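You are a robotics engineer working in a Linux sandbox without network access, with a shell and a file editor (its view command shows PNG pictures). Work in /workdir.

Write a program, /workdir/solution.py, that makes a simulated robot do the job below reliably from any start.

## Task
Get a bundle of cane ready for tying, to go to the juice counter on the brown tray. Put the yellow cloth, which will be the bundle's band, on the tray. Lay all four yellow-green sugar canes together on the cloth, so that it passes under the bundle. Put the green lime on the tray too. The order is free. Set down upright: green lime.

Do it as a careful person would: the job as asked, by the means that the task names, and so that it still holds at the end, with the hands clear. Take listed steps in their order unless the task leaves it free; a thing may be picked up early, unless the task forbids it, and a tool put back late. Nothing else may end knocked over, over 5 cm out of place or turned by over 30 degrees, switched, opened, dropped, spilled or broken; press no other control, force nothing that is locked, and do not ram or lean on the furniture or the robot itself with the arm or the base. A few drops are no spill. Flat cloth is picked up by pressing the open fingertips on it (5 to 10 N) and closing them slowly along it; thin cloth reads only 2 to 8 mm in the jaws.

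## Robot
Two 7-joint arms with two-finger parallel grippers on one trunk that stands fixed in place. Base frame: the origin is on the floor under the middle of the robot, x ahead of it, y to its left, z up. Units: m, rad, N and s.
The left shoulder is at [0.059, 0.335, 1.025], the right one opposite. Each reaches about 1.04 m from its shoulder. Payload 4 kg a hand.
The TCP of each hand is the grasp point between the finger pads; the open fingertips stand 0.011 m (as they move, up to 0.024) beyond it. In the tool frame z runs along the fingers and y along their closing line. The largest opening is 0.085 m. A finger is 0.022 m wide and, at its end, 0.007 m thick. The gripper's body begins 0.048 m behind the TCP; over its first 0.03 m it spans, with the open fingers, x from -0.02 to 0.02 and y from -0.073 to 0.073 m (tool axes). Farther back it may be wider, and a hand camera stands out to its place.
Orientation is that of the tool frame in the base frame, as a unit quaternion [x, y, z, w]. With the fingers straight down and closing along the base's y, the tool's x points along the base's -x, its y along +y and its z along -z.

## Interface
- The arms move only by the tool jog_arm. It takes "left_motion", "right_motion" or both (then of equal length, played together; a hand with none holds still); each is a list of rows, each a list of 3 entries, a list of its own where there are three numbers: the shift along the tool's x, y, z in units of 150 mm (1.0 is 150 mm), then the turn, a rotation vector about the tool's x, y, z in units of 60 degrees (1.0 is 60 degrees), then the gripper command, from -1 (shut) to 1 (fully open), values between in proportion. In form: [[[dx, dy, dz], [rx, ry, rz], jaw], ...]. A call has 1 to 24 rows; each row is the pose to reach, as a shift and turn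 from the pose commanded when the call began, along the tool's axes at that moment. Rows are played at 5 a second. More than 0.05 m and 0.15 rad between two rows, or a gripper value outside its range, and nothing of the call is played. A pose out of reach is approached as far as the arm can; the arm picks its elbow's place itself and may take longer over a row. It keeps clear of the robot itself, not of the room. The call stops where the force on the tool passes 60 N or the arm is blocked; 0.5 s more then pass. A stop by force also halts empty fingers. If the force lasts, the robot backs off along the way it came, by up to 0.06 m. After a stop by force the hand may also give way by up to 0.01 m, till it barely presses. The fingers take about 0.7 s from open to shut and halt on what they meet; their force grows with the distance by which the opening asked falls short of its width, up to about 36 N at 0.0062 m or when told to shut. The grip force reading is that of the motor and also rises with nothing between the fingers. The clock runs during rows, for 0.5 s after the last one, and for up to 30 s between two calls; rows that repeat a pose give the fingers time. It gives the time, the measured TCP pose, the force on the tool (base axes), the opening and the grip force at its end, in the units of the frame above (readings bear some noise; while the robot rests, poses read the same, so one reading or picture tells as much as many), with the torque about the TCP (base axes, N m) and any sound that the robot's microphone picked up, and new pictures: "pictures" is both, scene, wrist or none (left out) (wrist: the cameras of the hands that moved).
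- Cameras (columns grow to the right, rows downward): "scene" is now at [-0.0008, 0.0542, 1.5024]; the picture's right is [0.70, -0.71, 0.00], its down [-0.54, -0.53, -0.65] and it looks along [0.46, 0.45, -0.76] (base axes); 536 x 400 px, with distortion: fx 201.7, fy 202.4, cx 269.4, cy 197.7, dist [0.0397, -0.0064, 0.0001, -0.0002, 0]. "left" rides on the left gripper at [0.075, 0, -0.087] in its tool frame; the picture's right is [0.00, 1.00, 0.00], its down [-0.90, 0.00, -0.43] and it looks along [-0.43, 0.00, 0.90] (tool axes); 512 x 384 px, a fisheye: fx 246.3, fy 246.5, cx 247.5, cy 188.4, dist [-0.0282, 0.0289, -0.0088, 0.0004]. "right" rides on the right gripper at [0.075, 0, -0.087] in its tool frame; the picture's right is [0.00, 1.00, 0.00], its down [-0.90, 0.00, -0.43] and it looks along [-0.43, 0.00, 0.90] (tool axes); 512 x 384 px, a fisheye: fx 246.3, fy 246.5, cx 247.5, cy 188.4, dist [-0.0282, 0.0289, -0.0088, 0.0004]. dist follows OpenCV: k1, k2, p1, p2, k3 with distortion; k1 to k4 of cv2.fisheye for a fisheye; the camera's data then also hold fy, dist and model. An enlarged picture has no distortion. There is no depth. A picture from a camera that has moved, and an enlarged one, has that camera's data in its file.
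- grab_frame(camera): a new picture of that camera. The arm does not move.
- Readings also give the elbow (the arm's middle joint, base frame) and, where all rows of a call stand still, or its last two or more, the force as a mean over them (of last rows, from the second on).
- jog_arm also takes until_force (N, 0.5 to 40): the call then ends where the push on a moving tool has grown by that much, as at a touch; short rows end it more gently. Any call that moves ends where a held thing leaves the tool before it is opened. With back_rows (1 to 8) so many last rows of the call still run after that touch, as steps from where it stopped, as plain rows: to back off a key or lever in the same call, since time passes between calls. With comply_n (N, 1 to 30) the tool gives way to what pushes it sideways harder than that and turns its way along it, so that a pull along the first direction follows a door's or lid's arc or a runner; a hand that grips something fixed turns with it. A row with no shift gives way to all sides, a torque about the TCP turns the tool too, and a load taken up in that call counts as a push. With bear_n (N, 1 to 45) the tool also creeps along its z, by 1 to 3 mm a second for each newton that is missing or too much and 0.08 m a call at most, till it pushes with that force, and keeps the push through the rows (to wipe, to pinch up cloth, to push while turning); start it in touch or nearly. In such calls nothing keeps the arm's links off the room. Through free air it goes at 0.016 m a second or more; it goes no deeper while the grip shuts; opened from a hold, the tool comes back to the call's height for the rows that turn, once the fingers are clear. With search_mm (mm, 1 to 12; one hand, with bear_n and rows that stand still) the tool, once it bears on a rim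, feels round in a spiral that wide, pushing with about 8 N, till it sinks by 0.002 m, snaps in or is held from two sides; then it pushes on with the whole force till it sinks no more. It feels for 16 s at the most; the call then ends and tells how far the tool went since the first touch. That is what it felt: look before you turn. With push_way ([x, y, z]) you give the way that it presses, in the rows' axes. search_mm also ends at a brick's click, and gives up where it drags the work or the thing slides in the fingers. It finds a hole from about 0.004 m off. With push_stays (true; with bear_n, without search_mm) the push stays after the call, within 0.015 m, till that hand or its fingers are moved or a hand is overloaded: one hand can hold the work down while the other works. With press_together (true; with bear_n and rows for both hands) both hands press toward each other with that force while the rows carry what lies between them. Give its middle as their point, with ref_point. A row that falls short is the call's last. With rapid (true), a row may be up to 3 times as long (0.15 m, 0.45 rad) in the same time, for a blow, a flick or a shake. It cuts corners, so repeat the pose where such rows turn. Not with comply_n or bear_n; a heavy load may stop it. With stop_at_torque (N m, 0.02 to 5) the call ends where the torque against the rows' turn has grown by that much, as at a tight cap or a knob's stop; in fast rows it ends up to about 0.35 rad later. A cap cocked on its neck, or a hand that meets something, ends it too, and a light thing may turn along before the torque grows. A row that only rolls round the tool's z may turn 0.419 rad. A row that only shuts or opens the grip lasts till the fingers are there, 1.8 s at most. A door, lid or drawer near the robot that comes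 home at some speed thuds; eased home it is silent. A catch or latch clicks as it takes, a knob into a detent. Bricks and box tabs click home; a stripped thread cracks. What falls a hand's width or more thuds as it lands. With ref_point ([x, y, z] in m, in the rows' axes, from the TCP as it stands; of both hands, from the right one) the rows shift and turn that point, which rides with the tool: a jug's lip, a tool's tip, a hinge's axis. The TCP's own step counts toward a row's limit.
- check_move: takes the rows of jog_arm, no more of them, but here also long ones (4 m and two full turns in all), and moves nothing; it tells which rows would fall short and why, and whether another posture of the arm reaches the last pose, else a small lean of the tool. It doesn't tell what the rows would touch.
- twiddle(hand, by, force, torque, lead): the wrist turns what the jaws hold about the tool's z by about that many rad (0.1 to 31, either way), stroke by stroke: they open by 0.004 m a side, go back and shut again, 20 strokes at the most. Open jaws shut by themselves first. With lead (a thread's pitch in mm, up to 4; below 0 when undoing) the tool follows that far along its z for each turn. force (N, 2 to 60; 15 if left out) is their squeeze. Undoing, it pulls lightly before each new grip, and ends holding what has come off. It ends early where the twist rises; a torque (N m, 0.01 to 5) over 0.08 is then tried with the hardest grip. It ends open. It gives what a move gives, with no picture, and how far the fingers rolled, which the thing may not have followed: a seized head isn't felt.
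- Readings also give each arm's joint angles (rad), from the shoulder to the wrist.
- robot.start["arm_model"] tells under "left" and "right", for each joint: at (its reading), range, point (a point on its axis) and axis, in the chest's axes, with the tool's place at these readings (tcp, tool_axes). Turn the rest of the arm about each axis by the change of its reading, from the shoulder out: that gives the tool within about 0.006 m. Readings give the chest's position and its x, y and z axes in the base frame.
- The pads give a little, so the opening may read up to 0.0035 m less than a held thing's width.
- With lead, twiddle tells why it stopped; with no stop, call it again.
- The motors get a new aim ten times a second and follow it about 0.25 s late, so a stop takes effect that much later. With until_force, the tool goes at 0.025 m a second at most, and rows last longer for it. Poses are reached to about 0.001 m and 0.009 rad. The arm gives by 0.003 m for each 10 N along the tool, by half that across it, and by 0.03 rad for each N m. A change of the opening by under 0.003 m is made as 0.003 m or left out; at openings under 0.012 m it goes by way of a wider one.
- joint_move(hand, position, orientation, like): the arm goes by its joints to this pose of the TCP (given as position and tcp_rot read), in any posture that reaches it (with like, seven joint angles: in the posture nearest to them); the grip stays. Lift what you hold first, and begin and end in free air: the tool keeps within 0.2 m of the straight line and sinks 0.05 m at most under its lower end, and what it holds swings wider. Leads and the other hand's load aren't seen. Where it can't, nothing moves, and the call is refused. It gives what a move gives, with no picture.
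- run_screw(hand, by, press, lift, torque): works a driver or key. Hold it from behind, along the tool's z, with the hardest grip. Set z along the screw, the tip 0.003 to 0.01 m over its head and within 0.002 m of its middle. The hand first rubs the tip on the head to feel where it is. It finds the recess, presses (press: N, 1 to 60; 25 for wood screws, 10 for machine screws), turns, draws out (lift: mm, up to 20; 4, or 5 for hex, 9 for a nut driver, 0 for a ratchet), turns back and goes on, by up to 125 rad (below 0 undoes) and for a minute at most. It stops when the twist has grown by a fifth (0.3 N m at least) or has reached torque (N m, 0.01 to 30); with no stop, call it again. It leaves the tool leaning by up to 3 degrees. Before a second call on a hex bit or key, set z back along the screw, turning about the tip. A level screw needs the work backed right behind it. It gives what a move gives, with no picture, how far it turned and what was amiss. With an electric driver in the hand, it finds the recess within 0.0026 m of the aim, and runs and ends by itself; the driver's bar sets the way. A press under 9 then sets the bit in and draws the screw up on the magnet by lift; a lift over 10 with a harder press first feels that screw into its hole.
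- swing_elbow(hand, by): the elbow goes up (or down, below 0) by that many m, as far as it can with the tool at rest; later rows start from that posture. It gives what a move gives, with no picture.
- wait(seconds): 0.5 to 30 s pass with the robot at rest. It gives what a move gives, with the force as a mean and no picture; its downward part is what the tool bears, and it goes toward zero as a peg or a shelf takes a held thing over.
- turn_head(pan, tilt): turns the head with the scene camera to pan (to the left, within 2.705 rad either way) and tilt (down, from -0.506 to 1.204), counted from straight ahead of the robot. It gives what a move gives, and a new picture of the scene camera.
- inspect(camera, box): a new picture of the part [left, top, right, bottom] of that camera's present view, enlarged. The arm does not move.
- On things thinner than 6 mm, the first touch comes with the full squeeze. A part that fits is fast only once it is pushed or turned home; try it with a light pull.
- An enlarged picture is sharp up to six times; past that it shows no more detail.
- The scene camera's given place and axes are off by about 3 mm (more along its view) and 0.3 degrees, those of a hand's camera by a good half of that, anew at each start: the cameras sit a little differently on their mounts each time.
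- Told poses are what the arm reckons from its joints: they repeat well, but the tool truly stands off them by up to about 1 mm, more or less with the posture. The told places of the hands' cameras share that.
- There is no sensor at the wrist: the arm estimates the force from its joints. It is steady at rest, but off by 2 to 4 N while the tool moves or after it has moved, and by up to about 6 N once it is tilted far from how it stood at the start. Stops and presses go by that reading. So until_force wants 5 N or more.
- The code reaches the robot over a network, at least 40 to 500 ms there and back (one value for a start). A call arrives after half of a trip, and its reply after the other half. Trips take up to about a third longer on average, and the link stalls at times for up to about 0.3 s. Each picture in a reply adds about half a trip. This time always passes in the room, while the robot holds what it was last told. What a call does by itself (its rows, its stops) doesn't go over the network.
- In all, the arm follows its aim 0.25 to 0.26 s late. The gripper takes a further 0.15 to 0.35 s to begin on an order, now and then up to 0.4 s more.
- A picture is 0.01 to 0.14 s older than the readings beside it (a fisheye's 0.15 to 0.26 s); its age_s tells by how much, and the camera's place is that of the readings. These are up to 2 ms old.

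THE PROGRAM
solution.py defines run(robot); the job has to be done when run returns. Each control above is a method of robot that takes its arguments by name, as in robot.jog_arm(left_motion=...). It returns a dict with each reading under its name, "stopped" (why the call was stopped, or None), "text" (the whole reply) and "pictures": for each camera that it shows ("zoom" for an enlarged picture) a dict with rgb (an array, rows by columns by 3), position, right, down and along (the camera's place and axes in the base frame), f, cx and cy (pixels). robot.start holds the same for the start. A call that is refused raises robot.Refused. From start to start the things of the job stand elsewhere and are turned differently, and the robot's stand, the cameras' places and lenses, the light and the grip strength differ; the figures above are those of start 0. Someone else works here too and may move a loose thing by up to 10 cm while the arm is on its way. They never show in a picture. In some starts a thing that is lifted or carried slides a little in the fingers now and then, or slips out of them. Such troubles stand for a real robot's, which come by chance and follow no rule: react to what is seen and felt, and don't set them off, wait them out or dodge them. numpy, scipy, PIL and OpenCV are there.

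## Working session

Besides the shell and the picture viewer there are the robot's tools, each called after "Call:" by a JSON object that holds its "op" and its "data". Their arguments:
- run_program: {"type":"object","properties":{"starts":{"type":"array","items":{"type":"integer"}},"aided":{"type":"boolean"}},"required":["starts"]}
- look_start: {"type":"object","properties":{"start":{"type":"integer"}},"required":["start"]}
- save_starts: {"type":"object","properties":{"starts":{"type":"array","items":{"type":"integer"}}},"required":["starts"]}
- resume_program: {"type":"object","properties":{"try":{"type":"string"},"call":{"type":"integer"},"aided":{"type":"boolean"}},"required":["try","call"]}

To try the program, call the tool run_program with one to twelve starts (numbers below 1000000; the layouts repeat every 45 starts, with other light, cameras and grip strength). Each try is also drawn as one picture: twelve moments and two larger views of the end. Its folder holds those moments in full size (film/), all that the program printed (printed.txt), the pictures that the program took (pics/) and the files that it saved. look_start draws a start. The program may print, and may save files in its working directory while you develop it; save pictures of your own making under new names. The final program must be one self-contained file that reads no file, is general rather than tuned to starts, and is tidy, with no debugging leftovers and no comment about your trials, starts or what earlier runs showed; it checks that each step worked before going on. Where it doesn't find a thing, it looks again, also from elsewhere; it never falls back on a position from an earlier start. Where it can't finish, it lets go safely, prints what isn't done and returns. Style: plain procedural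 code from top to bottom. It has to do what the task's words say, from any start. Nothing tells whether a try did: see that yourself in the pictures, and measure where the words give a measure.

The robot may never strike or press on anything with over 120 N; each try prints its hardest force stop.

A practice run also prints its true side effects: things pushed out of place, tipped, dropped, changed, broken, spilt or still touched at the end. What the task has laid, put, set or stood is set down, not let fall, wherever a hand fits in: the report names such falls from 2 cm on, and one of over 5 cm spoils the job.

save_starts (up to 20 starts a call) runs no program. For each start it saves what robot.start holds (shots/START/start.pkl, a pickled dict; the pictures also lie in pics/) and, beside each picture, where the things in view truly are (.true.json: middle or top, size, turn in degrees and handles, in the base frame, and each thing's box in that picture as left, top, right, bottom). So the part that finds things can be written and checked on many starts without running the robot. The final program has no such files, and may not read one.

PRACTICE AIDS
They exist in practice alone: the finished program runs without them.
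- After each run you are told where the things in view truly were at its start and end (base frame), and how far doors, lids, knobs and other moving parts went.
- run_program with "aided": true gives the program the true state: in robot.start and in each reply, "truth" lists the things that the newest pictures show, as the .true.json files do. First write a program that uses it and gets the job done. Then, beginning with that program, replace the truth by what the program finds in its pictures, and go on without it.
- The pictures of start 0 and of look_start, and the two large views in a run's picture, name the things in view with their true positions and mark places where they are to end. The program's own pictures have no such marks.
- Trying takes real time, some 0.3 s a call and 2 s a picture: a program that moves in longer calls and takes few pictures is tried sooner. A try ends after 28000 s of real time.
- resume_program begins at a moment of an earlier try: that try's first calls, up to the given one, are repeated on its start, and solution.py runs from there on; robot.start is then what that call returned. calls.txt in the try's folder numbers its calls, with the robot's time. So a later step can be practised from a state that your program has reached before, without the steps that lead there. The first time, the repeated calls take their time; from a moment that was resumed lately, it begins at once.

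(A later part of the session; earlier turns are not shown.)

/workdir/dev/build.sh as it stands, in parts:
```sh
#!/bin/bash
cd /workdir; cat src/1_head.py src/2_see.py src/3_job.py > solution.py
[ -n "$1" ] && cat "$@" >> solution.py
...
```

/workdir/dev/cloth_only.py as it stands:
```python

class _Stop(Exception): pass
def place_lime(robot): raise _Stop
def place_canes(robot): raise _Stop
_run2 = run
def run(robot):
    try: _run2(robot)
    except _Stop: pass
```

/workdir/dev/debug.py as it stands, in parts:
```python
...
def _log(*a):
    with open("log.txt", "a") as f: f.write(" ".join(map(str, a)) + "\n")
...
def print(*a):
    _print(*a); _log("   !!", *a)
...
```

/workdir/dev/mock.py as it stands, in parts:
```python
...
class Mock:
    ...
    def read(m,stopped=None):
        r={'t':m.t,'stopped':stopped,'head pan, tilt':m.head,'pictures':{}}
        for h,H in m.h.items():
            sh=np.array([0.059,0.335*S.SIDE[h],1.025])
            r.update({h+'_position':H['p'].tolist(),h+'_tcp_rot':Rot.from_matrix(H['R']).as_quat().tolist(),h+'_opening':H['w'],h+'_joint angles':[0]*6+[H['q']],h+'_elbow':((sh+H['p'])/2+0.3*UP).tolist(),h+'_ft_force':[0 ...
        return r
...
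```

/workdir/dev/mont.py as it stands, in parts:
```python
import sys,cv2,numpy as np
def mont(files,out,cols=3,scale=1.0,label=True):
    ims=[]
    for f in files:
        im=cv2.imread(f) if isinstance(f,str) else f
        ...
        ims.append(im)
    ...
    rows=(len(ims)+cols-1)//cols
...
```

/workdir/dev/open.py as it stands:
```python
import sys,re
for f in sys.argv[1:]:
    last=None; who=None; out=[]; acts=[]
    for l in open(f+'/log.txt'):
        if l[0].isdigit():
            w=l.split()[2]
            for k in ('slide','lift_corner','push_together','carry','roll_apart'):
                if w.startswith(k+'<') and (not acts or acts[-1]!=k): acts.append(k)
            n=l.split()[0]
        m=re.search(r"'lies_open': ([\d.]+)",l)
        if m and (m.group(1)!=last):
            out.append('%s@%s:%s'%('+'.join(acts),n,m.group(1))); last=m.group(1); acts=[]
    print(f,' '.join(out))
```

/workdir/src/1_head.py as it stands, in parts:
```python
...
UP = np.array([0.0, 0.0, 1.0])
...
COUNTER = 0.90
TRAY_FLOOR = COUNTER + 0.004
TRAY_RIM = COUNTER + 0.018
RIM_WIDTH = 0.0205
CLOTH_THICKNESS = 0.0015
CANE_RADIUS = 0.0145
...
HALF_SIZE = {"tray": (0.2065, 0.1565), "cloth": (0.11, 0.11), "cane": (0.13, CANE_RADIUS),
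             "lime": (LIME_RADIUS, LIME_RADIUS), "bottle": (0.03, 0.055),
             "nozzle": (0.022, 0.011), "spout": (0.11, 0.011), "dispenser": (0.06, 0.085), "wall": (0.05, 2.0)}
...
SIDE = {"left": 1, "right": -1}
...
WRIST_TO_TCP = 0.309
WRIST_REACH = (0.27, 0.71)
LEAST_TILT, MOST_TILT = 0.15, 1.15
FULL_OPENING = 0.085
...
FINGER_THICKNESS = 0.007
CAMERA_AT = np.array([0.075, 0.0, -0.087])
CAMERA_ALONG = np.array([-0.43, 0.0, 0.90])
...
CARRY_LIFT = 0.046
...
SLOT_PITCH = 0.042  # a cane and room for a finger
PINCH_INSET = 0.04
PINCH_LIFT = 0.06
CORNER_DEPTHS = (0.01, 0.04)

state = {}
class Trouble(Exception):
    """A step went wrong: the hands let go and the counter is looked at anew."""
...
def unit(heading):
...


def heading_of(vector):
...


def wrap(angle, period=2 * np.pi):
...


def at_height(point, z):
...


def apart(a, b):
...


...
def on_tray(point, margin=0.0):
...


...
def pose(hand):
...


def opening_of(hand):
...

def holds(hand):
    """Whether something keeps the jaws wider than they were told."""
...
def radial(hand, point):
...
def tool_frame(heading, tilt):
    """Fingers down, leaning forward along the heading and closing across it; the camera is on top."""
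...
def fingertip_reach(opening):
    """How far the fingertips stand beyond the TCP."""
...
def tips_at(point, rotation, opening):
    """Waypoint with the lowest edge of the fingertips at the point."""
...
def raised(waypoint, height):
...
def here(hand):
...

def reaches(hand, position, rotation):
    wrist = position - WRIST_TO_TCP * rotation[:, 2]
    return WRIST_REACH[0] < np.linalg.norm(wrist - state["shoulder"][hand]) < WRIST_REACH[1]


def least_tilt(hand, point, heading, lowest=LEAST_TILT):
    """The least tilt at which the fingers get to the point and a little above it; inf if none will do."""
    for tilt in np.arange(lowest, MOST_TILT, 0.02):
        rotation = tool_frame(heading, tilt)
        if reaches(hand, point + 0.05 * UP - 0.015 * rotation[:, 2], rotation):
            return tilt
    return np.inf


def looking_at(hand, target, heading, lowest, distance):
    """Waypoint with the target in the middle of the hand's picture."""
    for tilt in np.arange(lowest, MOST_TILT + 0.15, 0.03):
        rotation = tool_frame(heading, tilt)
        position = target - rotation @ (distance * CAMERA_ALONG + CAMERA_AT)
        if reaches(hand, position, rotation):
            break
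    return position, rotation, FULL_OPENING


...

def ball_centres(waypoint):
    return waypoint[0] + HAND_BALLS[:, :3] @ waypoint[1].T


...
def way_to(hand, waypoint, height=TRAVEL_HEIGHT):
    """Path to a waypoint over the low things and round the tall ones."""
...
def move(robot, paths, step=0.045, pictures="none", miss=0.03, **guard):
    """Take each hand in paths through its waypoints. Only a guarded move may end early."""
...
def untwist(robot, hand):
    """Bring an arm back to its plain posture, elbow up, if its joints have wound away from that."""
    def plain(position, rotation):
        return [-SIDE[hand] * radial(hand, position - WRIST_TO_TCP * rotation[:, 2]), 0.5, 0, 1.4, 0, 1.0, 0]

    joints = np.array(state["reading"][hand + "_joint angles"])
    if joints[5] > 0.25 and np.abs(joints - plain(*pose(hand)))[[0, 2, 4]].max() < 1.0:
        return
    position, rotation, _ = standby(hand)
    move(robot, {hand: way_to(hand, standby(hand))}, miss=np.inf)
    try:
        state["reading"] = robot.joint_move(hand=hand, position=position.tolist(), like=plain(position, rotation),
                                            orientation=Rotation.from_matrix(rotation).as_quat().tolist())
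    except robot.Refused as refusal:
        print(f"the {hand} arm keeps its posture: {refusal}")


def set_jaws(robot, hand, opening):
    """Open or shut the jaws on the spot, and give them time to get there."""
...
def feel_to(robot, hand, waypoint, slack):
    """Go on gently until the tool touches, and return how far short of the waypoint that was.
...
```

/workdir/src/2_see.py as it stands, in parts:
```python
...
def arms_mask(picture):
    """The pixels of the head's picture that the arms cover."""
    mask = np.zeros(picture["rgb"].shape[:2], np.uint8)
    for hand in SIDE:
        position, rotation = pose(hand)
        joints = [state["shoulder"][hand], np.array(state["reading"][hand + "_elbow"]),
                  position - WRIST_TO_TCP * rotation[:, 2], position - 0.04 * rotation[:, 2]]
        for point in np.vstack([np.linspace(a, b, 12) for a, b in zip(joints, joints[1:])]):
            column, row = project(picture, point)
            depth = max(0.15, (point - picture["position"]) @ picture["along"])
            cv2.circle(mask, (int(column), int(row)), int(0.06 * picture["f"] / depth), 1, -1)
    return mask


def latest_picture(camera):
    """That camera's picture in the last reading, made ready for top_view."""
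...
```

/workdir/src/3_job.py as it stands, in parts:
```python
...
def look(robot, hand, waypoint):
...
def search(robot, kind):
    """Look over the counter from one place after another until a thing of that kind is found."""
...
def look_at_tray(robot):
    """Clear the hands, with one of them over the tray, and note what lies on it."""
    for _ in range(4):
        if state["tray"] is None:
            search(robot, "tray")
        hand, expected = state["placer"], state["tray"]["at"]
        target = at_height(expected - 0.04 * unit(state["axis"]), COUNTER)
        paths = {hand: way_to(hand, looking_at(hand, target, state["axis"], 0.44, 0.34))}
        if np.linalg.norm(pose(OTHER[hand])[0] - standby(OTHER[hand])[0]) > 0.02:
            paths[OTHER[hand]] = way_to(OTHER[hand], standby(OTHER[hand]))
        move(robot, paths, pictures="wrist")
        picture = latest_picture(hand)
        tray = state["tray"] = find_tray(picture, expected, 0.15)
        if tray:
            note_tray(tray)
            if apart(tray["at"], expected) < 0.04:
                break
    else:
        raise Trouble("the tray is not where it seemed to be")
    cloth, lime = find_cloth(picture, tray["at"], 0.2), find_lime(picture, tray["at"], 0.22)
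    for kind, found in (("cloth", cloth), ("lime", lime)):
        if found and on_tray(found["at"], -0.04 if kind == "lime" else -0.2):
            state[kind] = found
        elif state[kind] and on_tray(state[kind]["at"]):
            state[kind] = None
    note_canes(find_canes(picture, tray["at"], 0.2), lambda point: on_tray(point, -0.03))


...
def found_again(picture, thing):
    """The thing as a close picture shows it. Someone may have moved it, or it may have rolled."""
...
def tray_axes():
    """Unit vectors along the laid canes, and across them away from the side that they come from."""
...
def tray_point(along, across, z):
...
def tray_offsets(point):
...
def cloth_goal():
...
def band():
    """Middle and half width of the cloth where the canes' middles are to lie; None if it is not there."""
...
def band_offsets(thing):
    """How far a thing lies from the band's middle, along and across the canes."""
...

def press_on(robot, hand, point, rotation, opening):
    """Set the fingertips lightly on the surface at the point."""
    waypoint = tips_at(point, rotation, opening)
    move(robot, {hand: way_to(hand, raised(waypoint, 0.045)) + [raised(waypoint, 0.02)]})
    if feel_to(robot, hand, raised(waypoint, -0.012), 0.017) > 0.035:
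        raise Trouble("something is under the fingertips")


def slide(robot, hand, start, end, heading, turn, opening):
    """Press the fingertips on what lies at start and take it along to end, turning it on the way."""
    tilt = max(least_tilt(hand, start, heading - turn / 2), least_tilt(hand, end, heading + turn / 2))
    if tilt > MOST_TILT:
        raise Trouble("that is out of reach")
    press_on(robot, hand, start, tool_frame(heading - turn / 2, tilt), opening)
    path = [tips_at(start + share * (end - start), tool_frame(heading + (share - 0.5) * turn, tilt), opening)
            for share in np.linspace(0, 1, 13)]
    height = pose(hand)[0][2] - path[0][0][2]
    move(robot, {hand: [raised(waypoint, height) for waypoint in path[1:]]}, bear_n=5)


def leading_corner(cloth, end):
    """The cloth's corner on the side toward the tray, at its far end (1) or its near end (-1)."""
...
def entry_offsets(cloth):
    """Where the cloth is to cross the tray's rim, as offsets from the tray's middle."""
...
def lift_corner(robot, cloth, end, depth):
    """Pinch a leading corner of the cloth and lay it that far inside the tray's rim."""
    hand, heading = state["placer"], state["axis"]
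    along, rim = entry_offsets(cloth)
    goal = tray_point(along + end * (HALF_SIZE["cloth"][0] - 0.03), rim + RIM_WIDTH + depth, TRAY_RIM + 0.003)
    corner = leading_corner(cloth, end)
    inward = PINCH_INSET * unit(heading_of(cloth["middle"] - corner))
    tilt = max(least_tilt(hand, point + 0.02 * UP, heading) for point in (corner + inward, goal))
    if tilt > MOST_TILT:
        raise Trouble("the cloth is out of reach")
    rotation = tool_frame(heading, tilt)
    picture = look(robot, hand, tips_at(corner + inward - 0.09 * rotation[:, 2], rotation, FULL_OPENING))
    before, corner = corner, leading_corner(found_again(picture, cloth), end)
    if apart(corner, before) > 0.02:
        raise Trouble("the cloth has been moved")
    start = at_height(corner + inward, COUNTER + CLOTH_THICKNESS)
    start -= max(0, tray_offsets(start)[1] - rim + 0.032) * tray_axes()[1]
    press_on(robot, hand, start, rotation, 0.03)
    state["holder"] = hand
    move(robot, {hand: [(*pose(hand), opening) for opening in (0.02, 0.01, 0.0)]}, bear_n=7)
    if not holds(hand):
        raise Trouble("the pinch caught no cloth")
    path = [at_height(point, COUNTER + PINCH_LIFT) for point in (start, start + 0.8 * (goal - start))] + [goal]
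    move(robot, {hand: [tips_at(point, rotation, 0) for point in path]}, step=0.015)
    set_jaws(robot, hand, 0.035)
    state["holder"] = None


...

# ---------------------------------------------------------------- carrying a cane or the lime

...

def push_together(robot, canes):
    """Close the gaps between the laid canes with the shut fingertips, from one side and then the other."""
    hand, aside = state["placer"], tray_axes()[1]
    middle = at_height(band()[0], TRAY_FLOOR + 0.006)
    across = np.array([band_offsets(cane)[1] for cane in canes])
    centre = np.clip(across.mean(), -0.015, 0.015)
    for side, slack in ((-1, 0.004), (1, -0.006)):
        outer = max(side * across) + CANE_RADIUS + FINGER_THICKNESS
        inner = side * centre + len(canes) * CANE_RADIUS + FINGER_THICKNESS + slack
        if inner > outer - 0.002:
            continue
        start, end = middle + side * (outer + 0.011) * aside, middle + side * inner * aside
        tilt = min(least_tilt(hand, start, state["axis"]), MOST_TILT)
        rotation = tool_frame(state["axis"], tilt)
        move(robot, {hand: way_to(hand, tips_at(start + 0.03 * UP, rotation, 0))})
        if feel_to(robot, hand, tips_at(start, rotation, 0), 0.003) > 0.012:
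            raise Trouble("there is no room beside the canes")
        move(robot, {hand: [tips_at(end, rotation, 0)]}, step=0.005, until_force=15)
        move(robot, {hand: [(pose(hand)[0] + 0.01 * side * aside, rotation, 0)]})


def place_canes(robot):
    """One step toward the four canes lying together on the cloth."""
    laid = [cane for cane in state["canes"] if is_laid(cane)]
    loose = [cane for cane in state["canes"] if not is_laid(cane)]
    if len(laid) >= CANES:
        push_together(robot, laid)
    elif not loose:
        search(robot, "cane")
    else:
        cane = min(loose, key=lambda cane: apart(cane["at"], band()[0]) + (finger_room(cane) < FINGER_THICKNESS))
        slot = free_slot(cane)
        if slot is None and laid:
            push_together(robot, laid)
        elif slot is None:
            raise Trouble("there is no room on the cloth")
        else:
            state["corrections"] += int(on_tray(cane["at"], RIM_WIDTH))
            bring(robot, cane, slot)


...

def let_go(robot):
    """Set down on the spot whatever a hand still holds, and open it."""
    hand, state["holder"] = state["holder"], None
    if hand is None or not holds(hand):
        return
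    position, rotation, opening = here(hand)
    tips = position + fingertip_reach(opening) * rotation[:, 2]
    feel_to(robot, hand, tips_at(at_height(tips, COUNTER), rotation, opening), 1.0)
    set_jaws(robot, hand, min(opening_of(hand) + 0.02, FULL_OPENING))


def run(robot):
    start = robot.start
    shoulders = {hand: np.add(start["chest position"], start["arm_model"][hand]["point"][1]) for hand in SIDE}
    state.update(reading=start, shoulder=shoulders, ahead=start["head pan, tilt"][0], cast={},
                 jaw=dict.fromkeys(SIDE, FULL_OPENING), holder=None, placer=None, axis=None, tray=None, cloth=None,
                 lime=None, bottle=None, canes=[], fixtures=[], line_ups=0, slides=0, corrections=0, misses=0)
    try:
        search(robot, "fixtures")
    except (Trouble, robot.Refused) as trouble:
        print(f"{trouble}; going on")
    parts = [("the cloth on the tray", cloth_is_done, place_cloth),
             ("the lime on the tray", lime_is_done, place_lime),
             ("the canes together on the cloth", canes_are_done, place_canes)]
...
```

View /tmp/m.png

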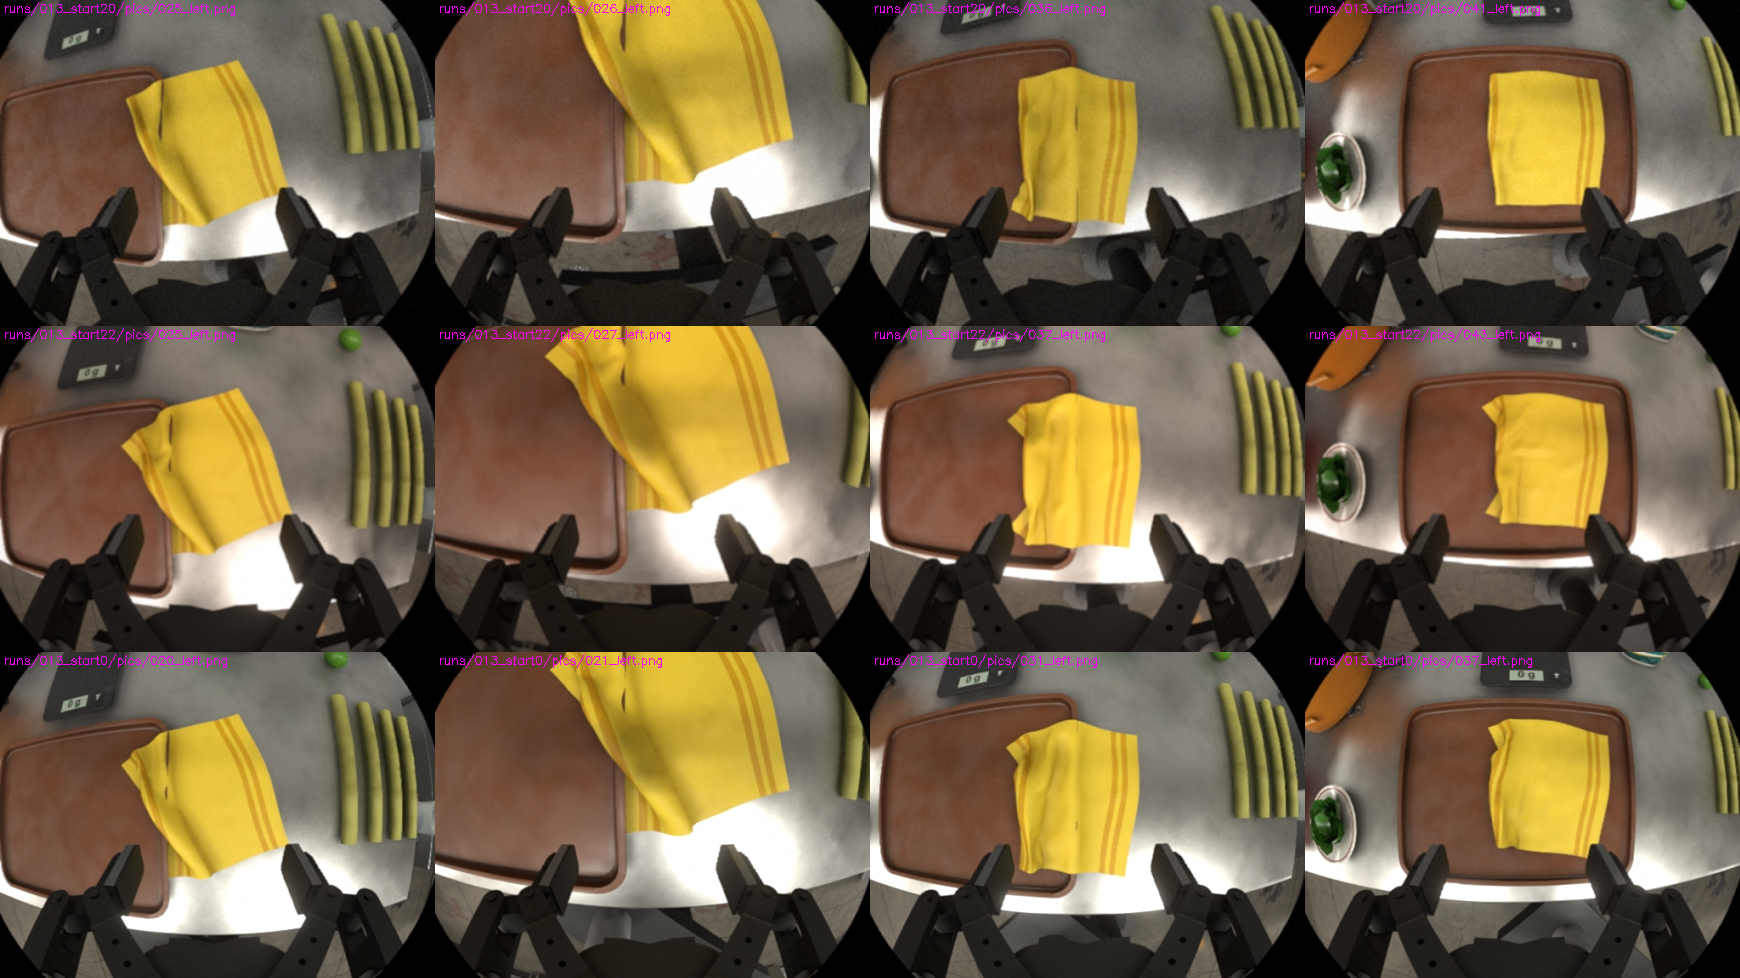

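```bash
cd /workdir && python3 - <<'EOF'
p='src/1_head.py'; s=open(p).read()
old=s[s.index('def reaches(hand'):s.index('def least_tilt')]
s=s.replace(old,'''def wrist_of(position, rotation):
    return position - WRIST_TO_TCP * rotation[:, 2]


def reaches(hand, position, rotation):
    return WRIST_REACH[0] < np.linalg.norm(wrist_of(position, rotation) - state["shoulder"][hand]) < WRIST_REACH[1]


''')
old=s[s.index('def looking_at'):s.index('def ball_centres')]
s=s.replace(old,'''def looking_at(hand, target, heading, liked_tilt, distance):
    """Waypoint with the target in the middle of the hand's picture.

    The wrist keeps well away from the shoulder's axis, near which the arm would wind up.
    """
    options = []
    for tilt in np.arange(0, MOST_TILT + 0.15, 0.03):
        rotation = tool_frame(heading, tilt)
        position = target - rotation @ (distance * CAMERA_ALONG + CAMERA_AT)
        cramped = max(0, 0.43 - apart(wrist_of(position, rotation), state["shoulder"][hand]))
        cost = abs(tilt - liked_tilt) + 10 * cramped if reaches(hand, position, rotation) else 10 - tilt
        options.append((cost, (position, rotation, FULL_OPENING)))
    return min(options, key=lambda option: option[0])[1]


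def standby(hand):
    """Waypoint out of the head's view of the counter, and far from the wall."""
    position = state["shoulder"][hand] + 0.42 * unit(state["ahead"] + 0.45 * SIDE[hand])
    return at_height(position, COUNTER + 0.21), tool_frame(state["ahead"], 0.0), FULL_OPENING


''')
s=s.replace("radial(hand, position - WRIST_TO_TCP * rotation[:, 2])","radial(hand, wrist_of(position, rotation))")
s=s.replace("    if joints[5] > 0.25 and np.abs(","    if joints[1] > 0 and joints[5] > 0.25 and np.abs(")
open(p,'w').write(s)
p='src/2_see.py'; s=open(p).read()
s=s.replace("position - WRIST_TO_TCP * rotation[:, 2], position - 0.04","wrist_of(position, rotation), position - 0.04")
open(p,'w').write(s)
p='src/3_job.py'; s=open(p).read()
s=s.replace('state["holder"] = hand\n','state["taken"] = hand, pose(hand)\n').replace('state["holder"] = None','state["taken"] = None').replace("holder=None","taken=None")
old=s[s.index('def let_go'):s.index('def run(')]
s=s.replace(old,'''def let_go(robot):
    """Set down what a hand still holds, where it was taken or else on the spot, and open the hand."""
    taken, state["taken"] = state["taken"], None
    if taken is None or not holds(taken[0]):
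        return
    hand, origin = taken[0], (*taken[1], state["jaw"][taken[0]])
    try:
        move(robot, {hand: way_to(hand, raised(origin, 0.02), origin[0][2] + CARRY_LIFT)}, step=0.03)
    except Trouble as trouble:
        print(f"{trouble}; setting it down here")
    position, rotation, opening = here(hand)
    tips = position + fingertip_reach(opening) * rotation[:, 2]
    feel_to(robot, hand, tips_at(at_height(tips, COUNTER), rotation, opening), 0.03)
    set_jaws(robot, hand, min(opening_of(hand) + 0.02, FULL_OPENING))


''')
s=s.replace('''        picture = latest_picture(hand)
        if stage == 0 and thing["kind"] == "lime":''','''        if state["reading"][hand + "_joint angles"][1] < -0.25:
            raise Trouble(f"the {hand} arm has wound up")
        picture = latest_picture(hand)
        if stage == 0 and thing["kind"] == "lime":''')
old=s[s.index('def push_together'):s.index('def place_canes')]
s=s.replace(old,'''def push_together(robot, canes):
    """Close the gaps between the laid canes with the shut fingertips, from one side and then the other."""
    hand, aside = state["placer"], tray_axes()[1]
    middle = band()[0]
    across = np.array([band_offsets(cane)[1] for cane in canes])
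    centre = np.clip(across.mean(), -0.008, 0.008)
    for side, slack in ((-1, 0.002), (1, -0.004)):
        outer = max(side * across) + CANE_RADIUS + FINGER_THICKNESS
        inner = side * centre + len(canes) * CANE_RADIUS + FINGER_THICKNESS + slack
        if inner > outer - 0.002:
            continue
        start = middle + side * (outer + 0.011) * aside
        rotation = tool_frame(state["axis"], min(least_tilt(hand, start, state["axis"]), MOST_TILT))
        press_on(robot, hand, start, rotation, 0, 0.011)
        clear = pose(hand)[0] + 0.006 * UP
        end = clear - side * (outer + 0.011 - inner) * aside
        move(robot, {hand: [(clear, rotation, 0), (end, rotation, 0)]}, step=0.005, until_force=15)
        move(robot, {hand: [(pose(hand)[0] + 0.01 * side * aside, rotation, 0)]})


''')
old=s[s.index('def press_on'):s.index('def slide')]
s=s.replace(old,'''def press_on(robot, hand, point, rotation, opening, leeway=0.023):
    """Set the fingertips lightly on the surface at the point, or on what lies up to leeway above it."""
    waypoint = tips_at(point, rotation, opening)
    move(robot, {hand: way_to(hand, raised(waypoint, 0.045)) + [raised(waypoint, 0.035)]})
    if feel_to(robot, hand, raised(waypoint, -0.012), 0.017) > 0.012 + leeway:
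        raise Trouble("something is under the fingertips")


''')
open(p,'w').write(s)
EOF
cat > dev/cloth_var.py <<'EOF'

_S = int(_re.search(r"start(\d+)", _os.getcwd()).group(1))
_D = dict(gap=0.025, inset=0.04, opening=0.03, lift=(0.06, 0.06), depth=(0.01, 0.04), back=0.0, inward=(0, 0), skew=0.0, spread=0.03)
_V = dict(_D, **_VARIANTS[_S // 45 % len(_VARIANTS)])
def lift_corner(robot, cloth, end, k):
    hand, heading = state["placer"], state["axis"]
    ahead, aside = tray_axes()
    along, rim = entry_offsets(cloth)
    goal = tray_point(along + end * (HALF_SIZE["cloth"][0] - _V["spread"]), rim + RIM_WIDTH + _V["depth"][k], TRAY_RIM + 0.003)
    corner = leading_corner(cloth, end)
    inward = _V["inset"] * unit(heading_of(cloth["middle"] - corner))
    tilt = max(least_tilt(hand, point + 0.05 * UP, heading) for point in (corner + inward, goal))
    rotation = tool_frame(heading, tilt)
    picture = look(robot, hand, tips_at(corner + inward - 0.09 * rotation[:, 2], rotation, FULL_OPENING))
    before, corner = corner, leading_corner(found_again(picture, cloth), end)
    start = at_height(corner + inward, COUNTER + CLOTH_THICKNESS)
    start -= max(0, tray_offsets(start)[1] - rim + 0.017 + _V["opening"] / 2) * aside
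    press_on(robot, hand, start, rotation, _V["opening"])
    state["taken"] = hand, pose(hand)
    move(robot, {hand: [(*pose(hand), opening) for opening in (_V["opening"] * 0.6, _V["opening"] * 0.3, 0.0)]}, bear_n=7)
    if not holds(hand):
        raise Trouble("the pinch caught no cloth")
    shift = -end * _V["inward"][k] * ahead
    over = goal + _V["back"] * aside
    top = COUNTER + _V["lift"][k]
    if _V["back"]:
        path = [at_height(start + shift, top), at_height(over + shift, top), at_height(over, TRAY_FLOOR + 0.03), at_height(goal, TRAY_FLOOR + 0.006)]
    else:
        path = [at_height(start + shift, top), at_height(start + 0.8 * (goal - start) + shift, top), goal]
    move(robot, {hand: [tips_at(point, rotation, 0) for point in path]}, step=0.015)
    set_jaws(robot, hand, 0.035)
    state["taken"] = None

def place_cloth(robot):
    hand, cloth = state["placer"], state["cloth"]
    if not on_tray(cloth["middle"], RIM_WIDTH):
        target = cloth["middle"] - 0.03 * unit(state["axis"])
        cloth = found_again(look(robot, hand, looking_at(hand, target, state["axis"], 0.44, 0.3)), cloth)
    turn = wrap(state["axis"] + _V["skew"] - cloth["yaw"], np.pi / 2)
    along, rim = entry_offsets(cloth)
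    ready = tray_point(along, rim - _V["gap"] - HALF_SIZE["cloth"][0] * (np.cos(_V["skew"]) + abs(np.sin(_V["skew"]))), cloth["at"][2])
    corners = {end: leading_corner(cloth, end) for end in (1, -1)}
    outside = [end for end in corners if tray_offsets(corners[end])[1] < rim + RIM_WIDTH]
    if on_tray(cloth["middle"], RIM_WIDTH + 0.06):
        raise _Stop
    elif not outside:
        hem = tray_offsets((corners[1] + corners[-1]) / 2)
        start = tray_point(hem[0], max(hem[1] - 0.025, rim + RIM_WIDTH + 0.015), cloth_goal()[2])
        end = cloth_goal() + (HALF_SIZE["cloth"][0] - hem[1] + tray_offsets(start)[1]) * tray_axes()[1]
        slide(robot, hand, start, end, state["axis"], 0.0, 0.0)
    elif len(outside) == 2 and (apart(cloth["at"], ready) > 0.02 or abs(turn) > 0.2) and state["line_ups"] < 1:
        state["line_ups"] += 1
        slide(robot, hand, cloth["at"], ready, radial(hand, cloth["at"]), turn, FULL_OPENING)
    else:
        state["line_ups"] = 2
        lift_corner(robot, cloth, outside[0], 2 - len(outside))
def _before():
    _log("variant", _V)
EOF
cat > /tmp/v.py <<'EOF'
_VARIANTS = [dict(gap=0.05, lift=(0.07, 0.11), depth=(0.02, 0.04), inward=(0, 0.03)),
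             dict(gap=0.05, lift=(0.08, 0.10), depth=(0.015, 0.03), inward=(0, 0.025), back=0.025),
             dict(gap=0.03, skew=0.35, lift=(0.06, 0.09), depth=(0.015, 0.04), inward=(0, 0.02), inset=0.028, opening=0.02),
             dict(gap=0.03, skew=0.35, lift=(0.08, 0.10), depth=(0.015, 0.03), inward=(0, 0.025), inset=0.028, opening=0.02, back=0.025)]
EOF
sh dev/build.sh dev/debug.py dev/cloth_only.py /tmp/v.py dev/cloth_var.py
```

```text
1366 solution.py
```

Call:
{"op": "run_program", "data": {"starts": [20,65,110,155], "aided": true}}

```text
start 20: the program ran to its end; ended at 82 s after 30 calls; force stops 0; side effects: none; picture: runs/014_start20/film.png
truly, at the start (base frame, m): yellow wiping cloth middle [0.647, 0.048, 0.901], its own corners [[0.536, 0.162, 0.901], [0.531, -0.056, 0.902], [0.751, -0.062, 0.901], [0.756, 0.156, 0.902]], 100% lying open; tray1 top [0.634, 0.407, 0.904], turned -4.0 degrees; sugar cane middle [0.75, -0.11, 0.914], turned -90.0 degrees; sugar cane middle [0.75, -0.175, 0.914], turned -90.0 degrees; sugar cane middle [0.75, -0.24, 0.914], turned -90.0 degrees; sugar cane middle [0.75, -0.3, 0.914], turned -90.0 degrees; green lime middle [0.974, -0.028, 0.926], turned -66.0 degrees; serving tray middle [0.634, 0.407, 0.909], turned -4.0 degrees
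truly, at the end (base frame, m): yellow wiping cloth middle [0.639, 0.356, 0.908], its own corners [[0.543, 0.418, 0.905], [0.526, 0.259, 0.906], [0.745, 0.258, 0.905], [0.716, 0.467, 0.911]], 83% lying open; tray1 top [0.634, 0.407, 0.904], turned -4.0 degrees; sugar cane middle [0.75, -0.11, 0.914], turned -90.0 degrees; sugar cane middle [0.75, -0.175, 0.914], turned -90.0 degrees; sugar cane middle [0.75, -0.24, 0.914], turned -90.0 degrees; sugar cane middle [0.75, -0.3, 0.914], turned -90.0 degrees; green lime middle [0.974, -0.028, 0.926], turned -66.0 degrees; serving tray middle [0.634, 0.407, 0.909], turned -4.0 degrees; kitchen scale tare button middle [0.869, 0.315, 0.919], slid to -0.0 (shut 0.0, open 0.002); washed lettuce middle [0.595, 0.78, 0.93], turned -109.0 degrees; vegetable bench top drawer middle [0.666, 0.4, 0.717], slid to 0.0 (shut 0.0, open 0.432); side plate middle [0.595, 0.78, 0.91], turned 27.0 degrees; kitchen scale middle [0.955, 0.37, 0.909], turned -90.0 degrees
truly, parts that move: kitchen scale tare button slides from 0 (shut) to 2 (open) mm: -0 at the start, -0 to -0 on the way, -0 at the end; vegetable bench top drawer slides from 0 (shut) to 432 (open) mm: 0 at the start, 0 to 0 on the way, 0 at the end; salad spinner crank turns from 0 (shut) to 360 (open) degrees: 0 at the start, 0 to 0 on the way, 0 at the end

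start 65: the program ran to its end; ended at 90 s after 31 calls; force stops 0; side effects: none; picture: runs/014_start65/film.png
truly, at the start (base frame, m): yellow wiping cloth middle [0.647, 0.048, 0.901], its own corners [[0.536, 0.162, 0.901], [0.531, -0.056, 0.902], [0.751, -0.062, 0.901], [0.756, 0.156, 0.902]], 100% lying open; tray1 top [0.634, 0.407, 0.904], turned -4.0 degrees; sugar cane middle [0.75, -0.11, 0.914], turned -90.0 degrees; sugar cane middle [0.75, -0.175, 0.914], turned -90.0 degrees; sugar cane middle [0.75, -0.24, 0.914], turned -90.0 degrees; sugar cane middle [0.75, -0.3, 0.914], turned -90.0 degrees; green lime middle [0.974, -0.028, 0.926], turned -66.0 degrees; serving tray middle [0.634, 0.407, 0.909], turned -4.0 degrees
truly, at the end (base frame, m): yellow wiping cloth middle [0.635, 0.418, 0.911], its own corners [[0.529, 0.444, 0.905], [0.606, 0.382, 0.905], [0.682, 0.294, 0.905], [0.731, 0.431, 0.909]], 51% lying open; tray1 top [0.634, 0.405, 0.904], turned -4.0 degrees; sugar cane middle [0.75, -0.11, 0.914], turned -90.0 degrees; sugar cane middle [0.75, -0.175, 0.914], turned -90.0 degrees; sugar cane middle [0.75, -0.24, 0.914], turned -90.0 degrees; sugar cane middle [0.75, -0.3, 0.914], turned -90.0 degrees; green lime middle [0.974, -0.028, 0.926], turned -66.0 degrees; serving tray middle [0.634, 0.405, 0.909], turned -4.0 degrees; kitchen scale tare button middle [0.869, 0.315, 0.919], slid to -0.0 (shut 0.0, open 0.002); washed lettuce middle [0.595, 0.78, 0.93], turned -109.0 degrees; vegetable bench top drawer middle [0.666, 0.4, 0.717], slid to 0.0 (shut 0.0, open 0.432); kitchen scale middle [0.955, 0.37, 0.909], turned -90.0 degrees; side plate middle [0.595, 0.78, 0.91], turned 27.0 degrees
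truly, parts that move: kitchen scale tare button slides from 0 (shut) to 2 (open) mm: -0 at the start, -0 to -0 on the way, -0 at the end; vegetable bench top drawer slides from 0 (shut) to 432 (open) mm: 0 at the start, 0 to 0 on the way, 0 at the end; spray bottle trigger turns from 0 (shut) to 20 (open) degrees: -0 at the start, -0 to -0 on the way, -0 at the end; salad spinner crank turns from 0 (shut) to 360 (open) degrees: 0 at the start, 0 to 0 on the way, 0 at the end

start 110: the program ran to its end; ended at 92 s after 30 calls; force stops 0; side effects: none; picture: runs/014_start110/film.png
truly, at the start (base frame, m): yellow wiping cloth middle [0.647, 0.048, 0.901], its own corners [[0.536, 0.163, 0.901], [0.531, -0.055, 0.902], [0.751, -0.062, 0.901], [0.756, 0.156, 0.902]], 100% lying open; tray1 top [0.634, 0.407, 0.904], turned -4.0 degrees; sugar cane middle [0.75, -0.11, 0.914], turned -90.0 degrees; sugar cane middle [0.75, -0.175, 0.914], turned -90.0 degrees; sugar cane middle [0.75, -0.24, 0.914], turned -90.0 degrees; sugar cane middle [0.75, -0.3, 0.914], turned -90.0 degrees; green lime middle [0.974, -0.028, 0.926], turned -66.0 degrees; serving tray middle [0.634, 0.407, 0.909], turned -4.0 degrees
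truly, at the end (base frame, m): yellow wiping cloth middle [0.629, 0.329, 0.905], its own corners [[0.506, 0.425, 0.907], [0.529, 0.218, 0.918], [0.746, 0.233, 0.905], [0.72, 0.444, 0.906]], 100% lying open; tray1 top [0.634, 0.407, 0.904], turned -4.0 degrees; sugar cane middle [0.75, -0.11, 0.914], turned -90.0 degrees; sugar cane middle [0.75, -0.175, 0.914], turned -90.0 degrees; sugar cane middle [0.75, -0.24, 0.914], turned -90.0 degrees; sugar cane middle [0.75, -0.3, 0.914], turned -90.0 degrees; green lime middle [0.974, -0.028, 0.926], turned -66.0 degrees; serving tray middle [0.634, 0.407, 0.909], turned -4.0 degrees; kitchen scale tare button middle [0.869, 0.315, 0.919], slid to -0.0 (shut 0.0, open 0.002); washed lettuce middle [0.595, 0.78, 0.93], turned -109.0 degrees; vegetable bench top drawer middle [0.666, 0.4, 0.717], slid to 0.0 (shut 0.0, open 0.432); kitchen scale middle [0.955, 0.37, 0.909], turned -90.0 degrees; side plate middle [0.595, 0.78, 0.91], turned 27.0 degrees
truly, parts that move: kitchen scale tare button slides from 0 (shut) to 2 (open) mm: -0 at the start, -0 to -0 on the way, -0 at the end; vegetable bench top drawer slides from 0 (shut) to 432 (open) mm: 0 at the start, 0 to 0 on the way, 0 at the end; salad spinner crank turns from 0 (shut) to 360 (open) degrees: 0 at the start, 0 to 0 on the way, 0 at the end

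start 155: the program ran to its end; ended at 73 s after 22 calls; force stops 0; side effects: none; picture: runs/014_start155/film.png
truly, at the start (base frame, m): yellow wiping cloth middle [0.647, 0.048, 0.901], its own corners [[0.536, 0.162, 0.901], [0.531, -0.056, 0.902], [0.751, -0.062, 0.901], [0.756, 0.156, 0.902]], 100% lying open; tray1 top [0.634, 0.407, 0.904], turned -4.0 degrees; sugar cane middle [0.75, -0.11, 0.914], turned -90.0 degrees; sugar cane middle [0.75, -0.175, 0.914], turned -90.0 degrees; sugar cane middle [0.75, -0.24, 0.914], turned -90.0 degrees; sugar cane middle [0.75, -0.3, 0.914], turned -90.0 degrees; green lime middle [0.974, -0.028, 0.926], turned -66.0 degrees; serving tray middle [0.634, 0.407, 0.909], turned -4.0 degrees
truly, at the end (base frame, m): yellow wiping cloth middle [0.651, 0.388, 0.906], its own corners [[0.511, 0.464, 0.905], [0.573, 0.255, 0.906], [0.777, 0.319, 0.922], [0.723, 0.497, 0.906]], 99% lying open; tray1 top [0.634, 0.404, 0.904], turned -5.0 degrees; sugar cane middle [0.75, -0.11, 0.914], turned -90.0 degrees; sugar cane middle [0.75, -0.175, 0.914], turned -90.0 degrees; sugar cane middle [0.75, -0.24, 0.914], turned -90.0 degrees; sugar cane middle [0.75, -0.3, 0.914], turned -90.0 degrees; green lime middle [0.974, -0.028, 0.926], turned -66.0 degrees; serving tray middle [0.634, 0.404, 0.909], turned -5.0 degrees; kitchen scale tare button middle [0.869, 0.315, 0.919], slid to -0.0 (shut 0.0, open 0.002); vegetable bench top drawer middle [0.666, 0.4, 0.717], slid to 0.0 (shut 0.0, open 0.432); washed lettuce middle [0.595, 0.78, 0.93], turned -109.0 degrees; kitchen scale middle [0.955, 0.37, 0.909], turned -90.0 degrees; side plate middle [0.595, 0.78, 0.91], turned 27.0 degrees
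truly, parts that move: kitchen scale tare button slides from 0 (shut) to 2 (open) mm: -0 at the start, -0 to -0 on the way, -0 at the end; vegetable bench top drawer slides from 0 (shut) to 432 (open) mm: 0 at the start, 0 to 0 on the way, 0 at the end; salad spinner crank turns from 0 (shut) to 360 (open) degrees: 0 at the start, 0 to 0 on the way, 0 at the end
```

```bash
cd /workdir; python3 dev/open.py runs/014_start*; F=""; for s in 65 110 155; do F="$F $(ls runs/014_start$s/pics/*_left.png | tail -8 | sed -n '1p;3p;4p;6p;8p')"; done;  python3 dev/mont.py /tmp/m.png 5 0.72 $F; grep "^[0-9]" runs/014_start155/log.txt | cut -c1-100 | sed -n 5,25p
```

```text
runs/014_start110 @3:1.0 slide+lift_corner@17:0.99 lift_corner@25:0.79 slide@30:1.0
runs/014_start155 @3:1.0 slide+lift_corner@17:0.92 slide@22:0.99
runs/014_start20 @3:1.0 slide+lift_corner@17:0.85 lift_corner@25:0.79 slide@30:0.83
runs/014_start65 @3:1.0 slide+lift_corner@18:0.74 lift_corner@27:0.48 slide@31:0.51
5 15.4 look<place_cloth l p=[0.59, 0.096, 1.094] w=0.0852 F=[0.1, -1.1, -1.6] q=[0.4, 0.4, -0.1, 1.4
6 18.1 press_on<slide l p=[0.651, 0.047, 0.95] w=0.0852 F=[-1.1, 0.0, -1.3] q=[0.3, 0.8, -0.2, 1.0, 
7 20.8 feel_to<press_on l p=[0.65, 0.047, 0.914] w=0.0852 F=[-0.5, 0.1, 0.0] q=[0.3, 0.8, -0.2, 1.0,
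8 24.0 slide<place_cloth l p=[0.61, 0.032, 0.914] w=0.0856 F=[1.5, 0.9, 4.9] q=[0.4, 0.8, -0.1, 1.2,
9 27.5 look_at_tray<g l p=[0.589, 0.41, 1.125] w=0.0852 F=[-0.3, -0.6, -0.9] q=[-0.2, 0.3, -0.0, 1.3
10 30.9 look<place_cloth l p=[0.553, 0.088, 1.093] w=0.0852 F=[-0.2, -1.2, -0.4] q=[0.4, 0.3, -0.2, 
11 33.2 look<lift_corner l p=[0.655, 0.14, 1.003] w=0.0852 F=[0.2, 1.3, -1.4] q=[0.2, 0.7, -0.2, 1.0
12 35.1 press_on<lift_corner l p=[0.664, 0.134, 0.962] w=0.0204 F=[-0.5, 0.0, -0.6] q=[0.3, 0.8, -0.
13 37.7 feel_to<press_on l p=[0.665, 0.133, 0.927] w=0.0204 F=[-2.0, -1.0, 0.2] q=[0.3, 0.8, -0.2, 1
14 49.3 lift_corner<place_cloth l p=[0.666, 0.133, 0.927] w=0.0020 F=[-1.4, 0.9, 6.6] q=[0.3, 0.8, -
15 54.9 lift_corner<place_cloth l p=[0.703, 0.231, 0.932] w=0.0020 F=[-0.9, 2.0, 3.2] q=[0.1, 0.8, -
16 56.4 set_jaws<lift_corner<place_cloth l p=[0.703, 0.232, 0.93] w=0.0348 F=[-0.3, 1.4, 1.2] q=[0.1
17 59.4 look_at_tray<g l p=[0.588, 0.411, 1.128] w=0.0852 F=[-1.3, 0.5, -1.7] q=[-0.3, 0.3, -0.2, 1.
18 62.4 look<place_cloth l p=[0.612, 0.177, 1.094] w=0.0852 F=[-0.4, 0.1, -0.5] q=[0.2, 0.3, -0.2, 1
19 64.7 press_on<slide l p=[0.649, 0.234, 0.966] w=0.0000 F=[0.9, 0.5, 1.9] q=[0.0, 0.6, -0.2, 1.2, 
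20 67.5 feel_to<press_on l p=[0.649, 0.233, 0.931] w=0.0000 F=[-1.3, 0.3, 0.8] q=[0.0, 0.7, -0.2, 1.
21 70.6 slide<place_cloth l p=[0.64, 0.455, 0.931] w=0.0000 F=[0.6, -2.1, 5.6] q=[-0.4, 0.7, -0.2, 1
22 73.2 look_at_tray<g l p=[0.59, 0.409, 1.127] w=0.0848 F=[-1.1, 0.0, -0.3] q=[-0.4, 0.3, -0.3, 1.3
```

View /tmp/m.png

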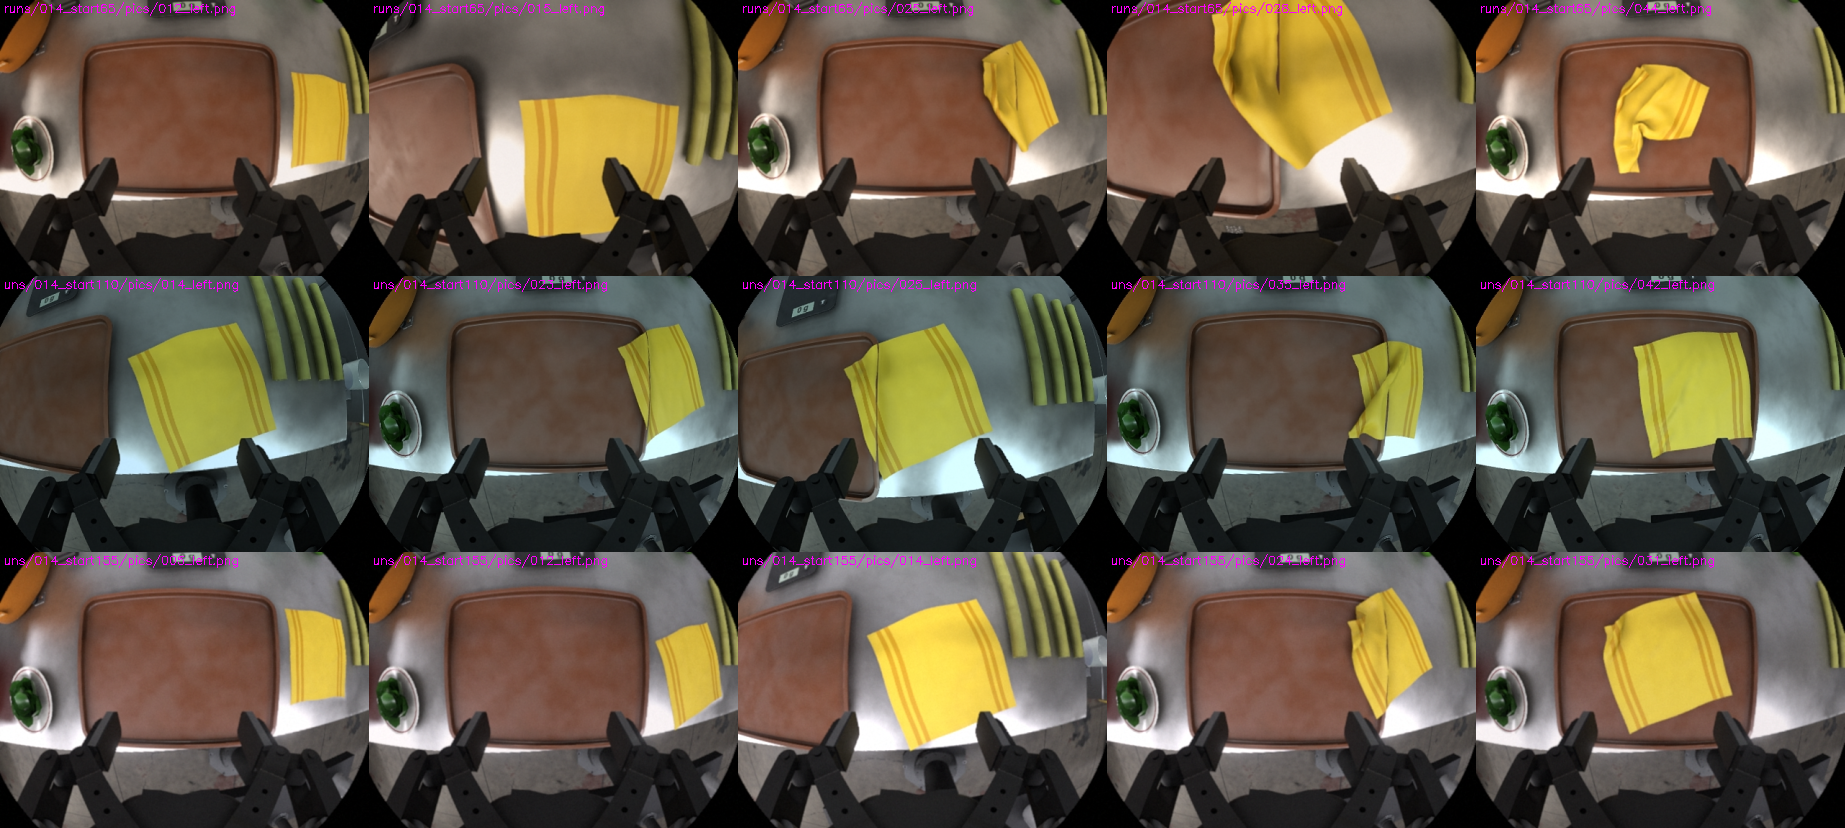

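```bash
cd /workdir && python3 - <<'EOF'
p='src/1_head.py'; s=open(p).read()
s=s.replace('''PINCH_INSET = 0.04
PINCH_LIFT = 0.06
CORNER_DEPTHS = (0.01, 0.04)
''','''PINCH_INSET = 0.028
PINCH_LIFT = 0.06
ENTRY_SKEW = 0.4
ENTRY_DEPTH = {1: 0.07, -1: 0.04}
''')
open(p,'w').write(s)
p='src/3_job.py'; s=open(p).read()
old=s[s.index('def lift_corner'):s.index('# ---------------------------------------------------------------- carrying')]
s=s.replace(old,'''def lift_corner(robot, cloth, end):
    """Pinch a leading corner of the cloth and draw it over the tray's rim."""
    hand, heading = state["placer"], state["axis"]
    along, rim = entry_offsets(cloth)
    goal = tray_point(along + end * 0.07, rim + RIM_WIDTH + ENTRY_DEPTH[end], TRAY_RIM)
    corner = leading_corner(cloth, end)
    inward = PINCH_INSET * unit(heading_of(cloth["middle"] - corner))
    tilt = max(least_tilt(hand, point + 0.02 * UP, heading) for point in (corner + inward, goal))
    if tilt > MOST_TILT:
        raise Trouble("the cloth is out of reach")
    rotation = tool_frame(heading, tilt)
    picture = look(robot, hand, tips_at(corner + inward - 0.09 * rotation[:, 2], rotation, FULL_OPENING))
    before, corner = corner, leading_corner(found_again(picture, cloth), end)
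    if apart(corner, before) > 0.02:
        raise Trouble("the cloth has been moved")
    start = at_height(corner + inward, COUNTER + CLOTH_THICKNESS)
    start -= max(0, tray_offsets(start)[1] - rim + 0.027) * tray_axes()[1]
    press_on(robot, hand, start, rotation, 0.02)
    state["taken"] = hand, pose(hand)
    move(robot, {hand: [(*pose(hand), opening) for opening in (0.012, 0.006, 0.0)]}, bear_n=7)
    if not holds(hand):
        raise Trouble("the pinch caught no cloth")
    path = [at_height(point, COUNTER + PINCH_LIFT) for point in (start, start + 0.75 * (goal - start))] + [goal]
    move(robot, {hand: [tips_at(point, rotation, 0) for point in path]}, step=0.015)
    set_jaws(robot, hand, 0.035)
    state["taken"] = None


def place_cloth(robot):
    """One step toward the cloth lying flat and square on the tray.

    A hem dragged squarely against the rim folds under, so the cloth goes in aslant, far corner first.
    """
    if state["cloth"] is None:
        search(robot, "cloth")
        return
    hand, cloth = state["placer"], state["cloth"]
    if not on_tray(cloth["middle"], RIM_WIDTH):
        target = cloth["middle"] - 0.03 * unit(state["axis"])
        cloth = found_again(look(robot, hand, looking_at(hand, target, state["axis"], 0.44, 0.3)), cloth)
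    turn = wrap(state["axis"] - cloth["yaw"], np.pi / 2)
    slant = wrap(turn + SIDE[hand] * ENTRY_SKEW, np.pi / 2)
    along, rim = entry_offsets(cloth)
    ready = tray_point(along, rim - 0.015 - HALF_SIZE["cloth"][0] * (np.cos(ENTRY_SKEW) + np.sin(ENTRY_SKEW)),
                       COUNTER + CLOTH_THICKNESS)
    corners = {end: leading_corner(cloth, end) for end in (1, -1)}
    outside = [end for end in corners if tray_offsets(corners[end])[1] < rim + 0.004]
    if on_tray(cloth["middle"], RIM_WIDTH + 0.06):
        state["slides"] += 1
        slide(robot, hand, cloth["at"], cloth_goal(), radial(hand, cloth["at"]), turn, FULL_OPENING)
    elif not outside:
        hem = tray_offsets(0.4 * corners[1] + 0.6 * corners[-1])
        start = tray_point(hem[0], max(hem[1] - 0.025, rim + RIM_WIDTH + 0.015), cloth_goal()[2])
        end = cloth_goal() + (HALF_SIZE["cloth"][0] - hem[1] + tray_offsets(start)[1]) * tray_axes()[1]
        slide(robot, hand, start, end, state["axis"], 0.0, 0.0)
    elif len(outside) == 2 and (apart(cloth["at"], ready) > 0.025 or abs(slant) > 0.15) and state["line_ups"] < 2:
        state["line_ups"] += 1
        slide(robot, hand, cloth["at"], ready, radial(hand, cloth["at"]), slant, FULL_OPENING)
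    else:
        lift_corner(robot, cloth, outside[0])


''')
open(p,'w').write(s)
EOF
cat > /tmp/v.py <<'EOF'
_S = int(_re.search(r"start(\d+)", _os.getcwd()).group(1))
if _S // 45 % 2:
    ENTRY_SKEW = 0.45; ENTRY_DEPTH = {1: 0.015, -1: 0.04}
EOF
sh dev/build.sh dev/debug.py dev/cloth_only.py /tmp/v.py
```

```text
1310 solution.py
```

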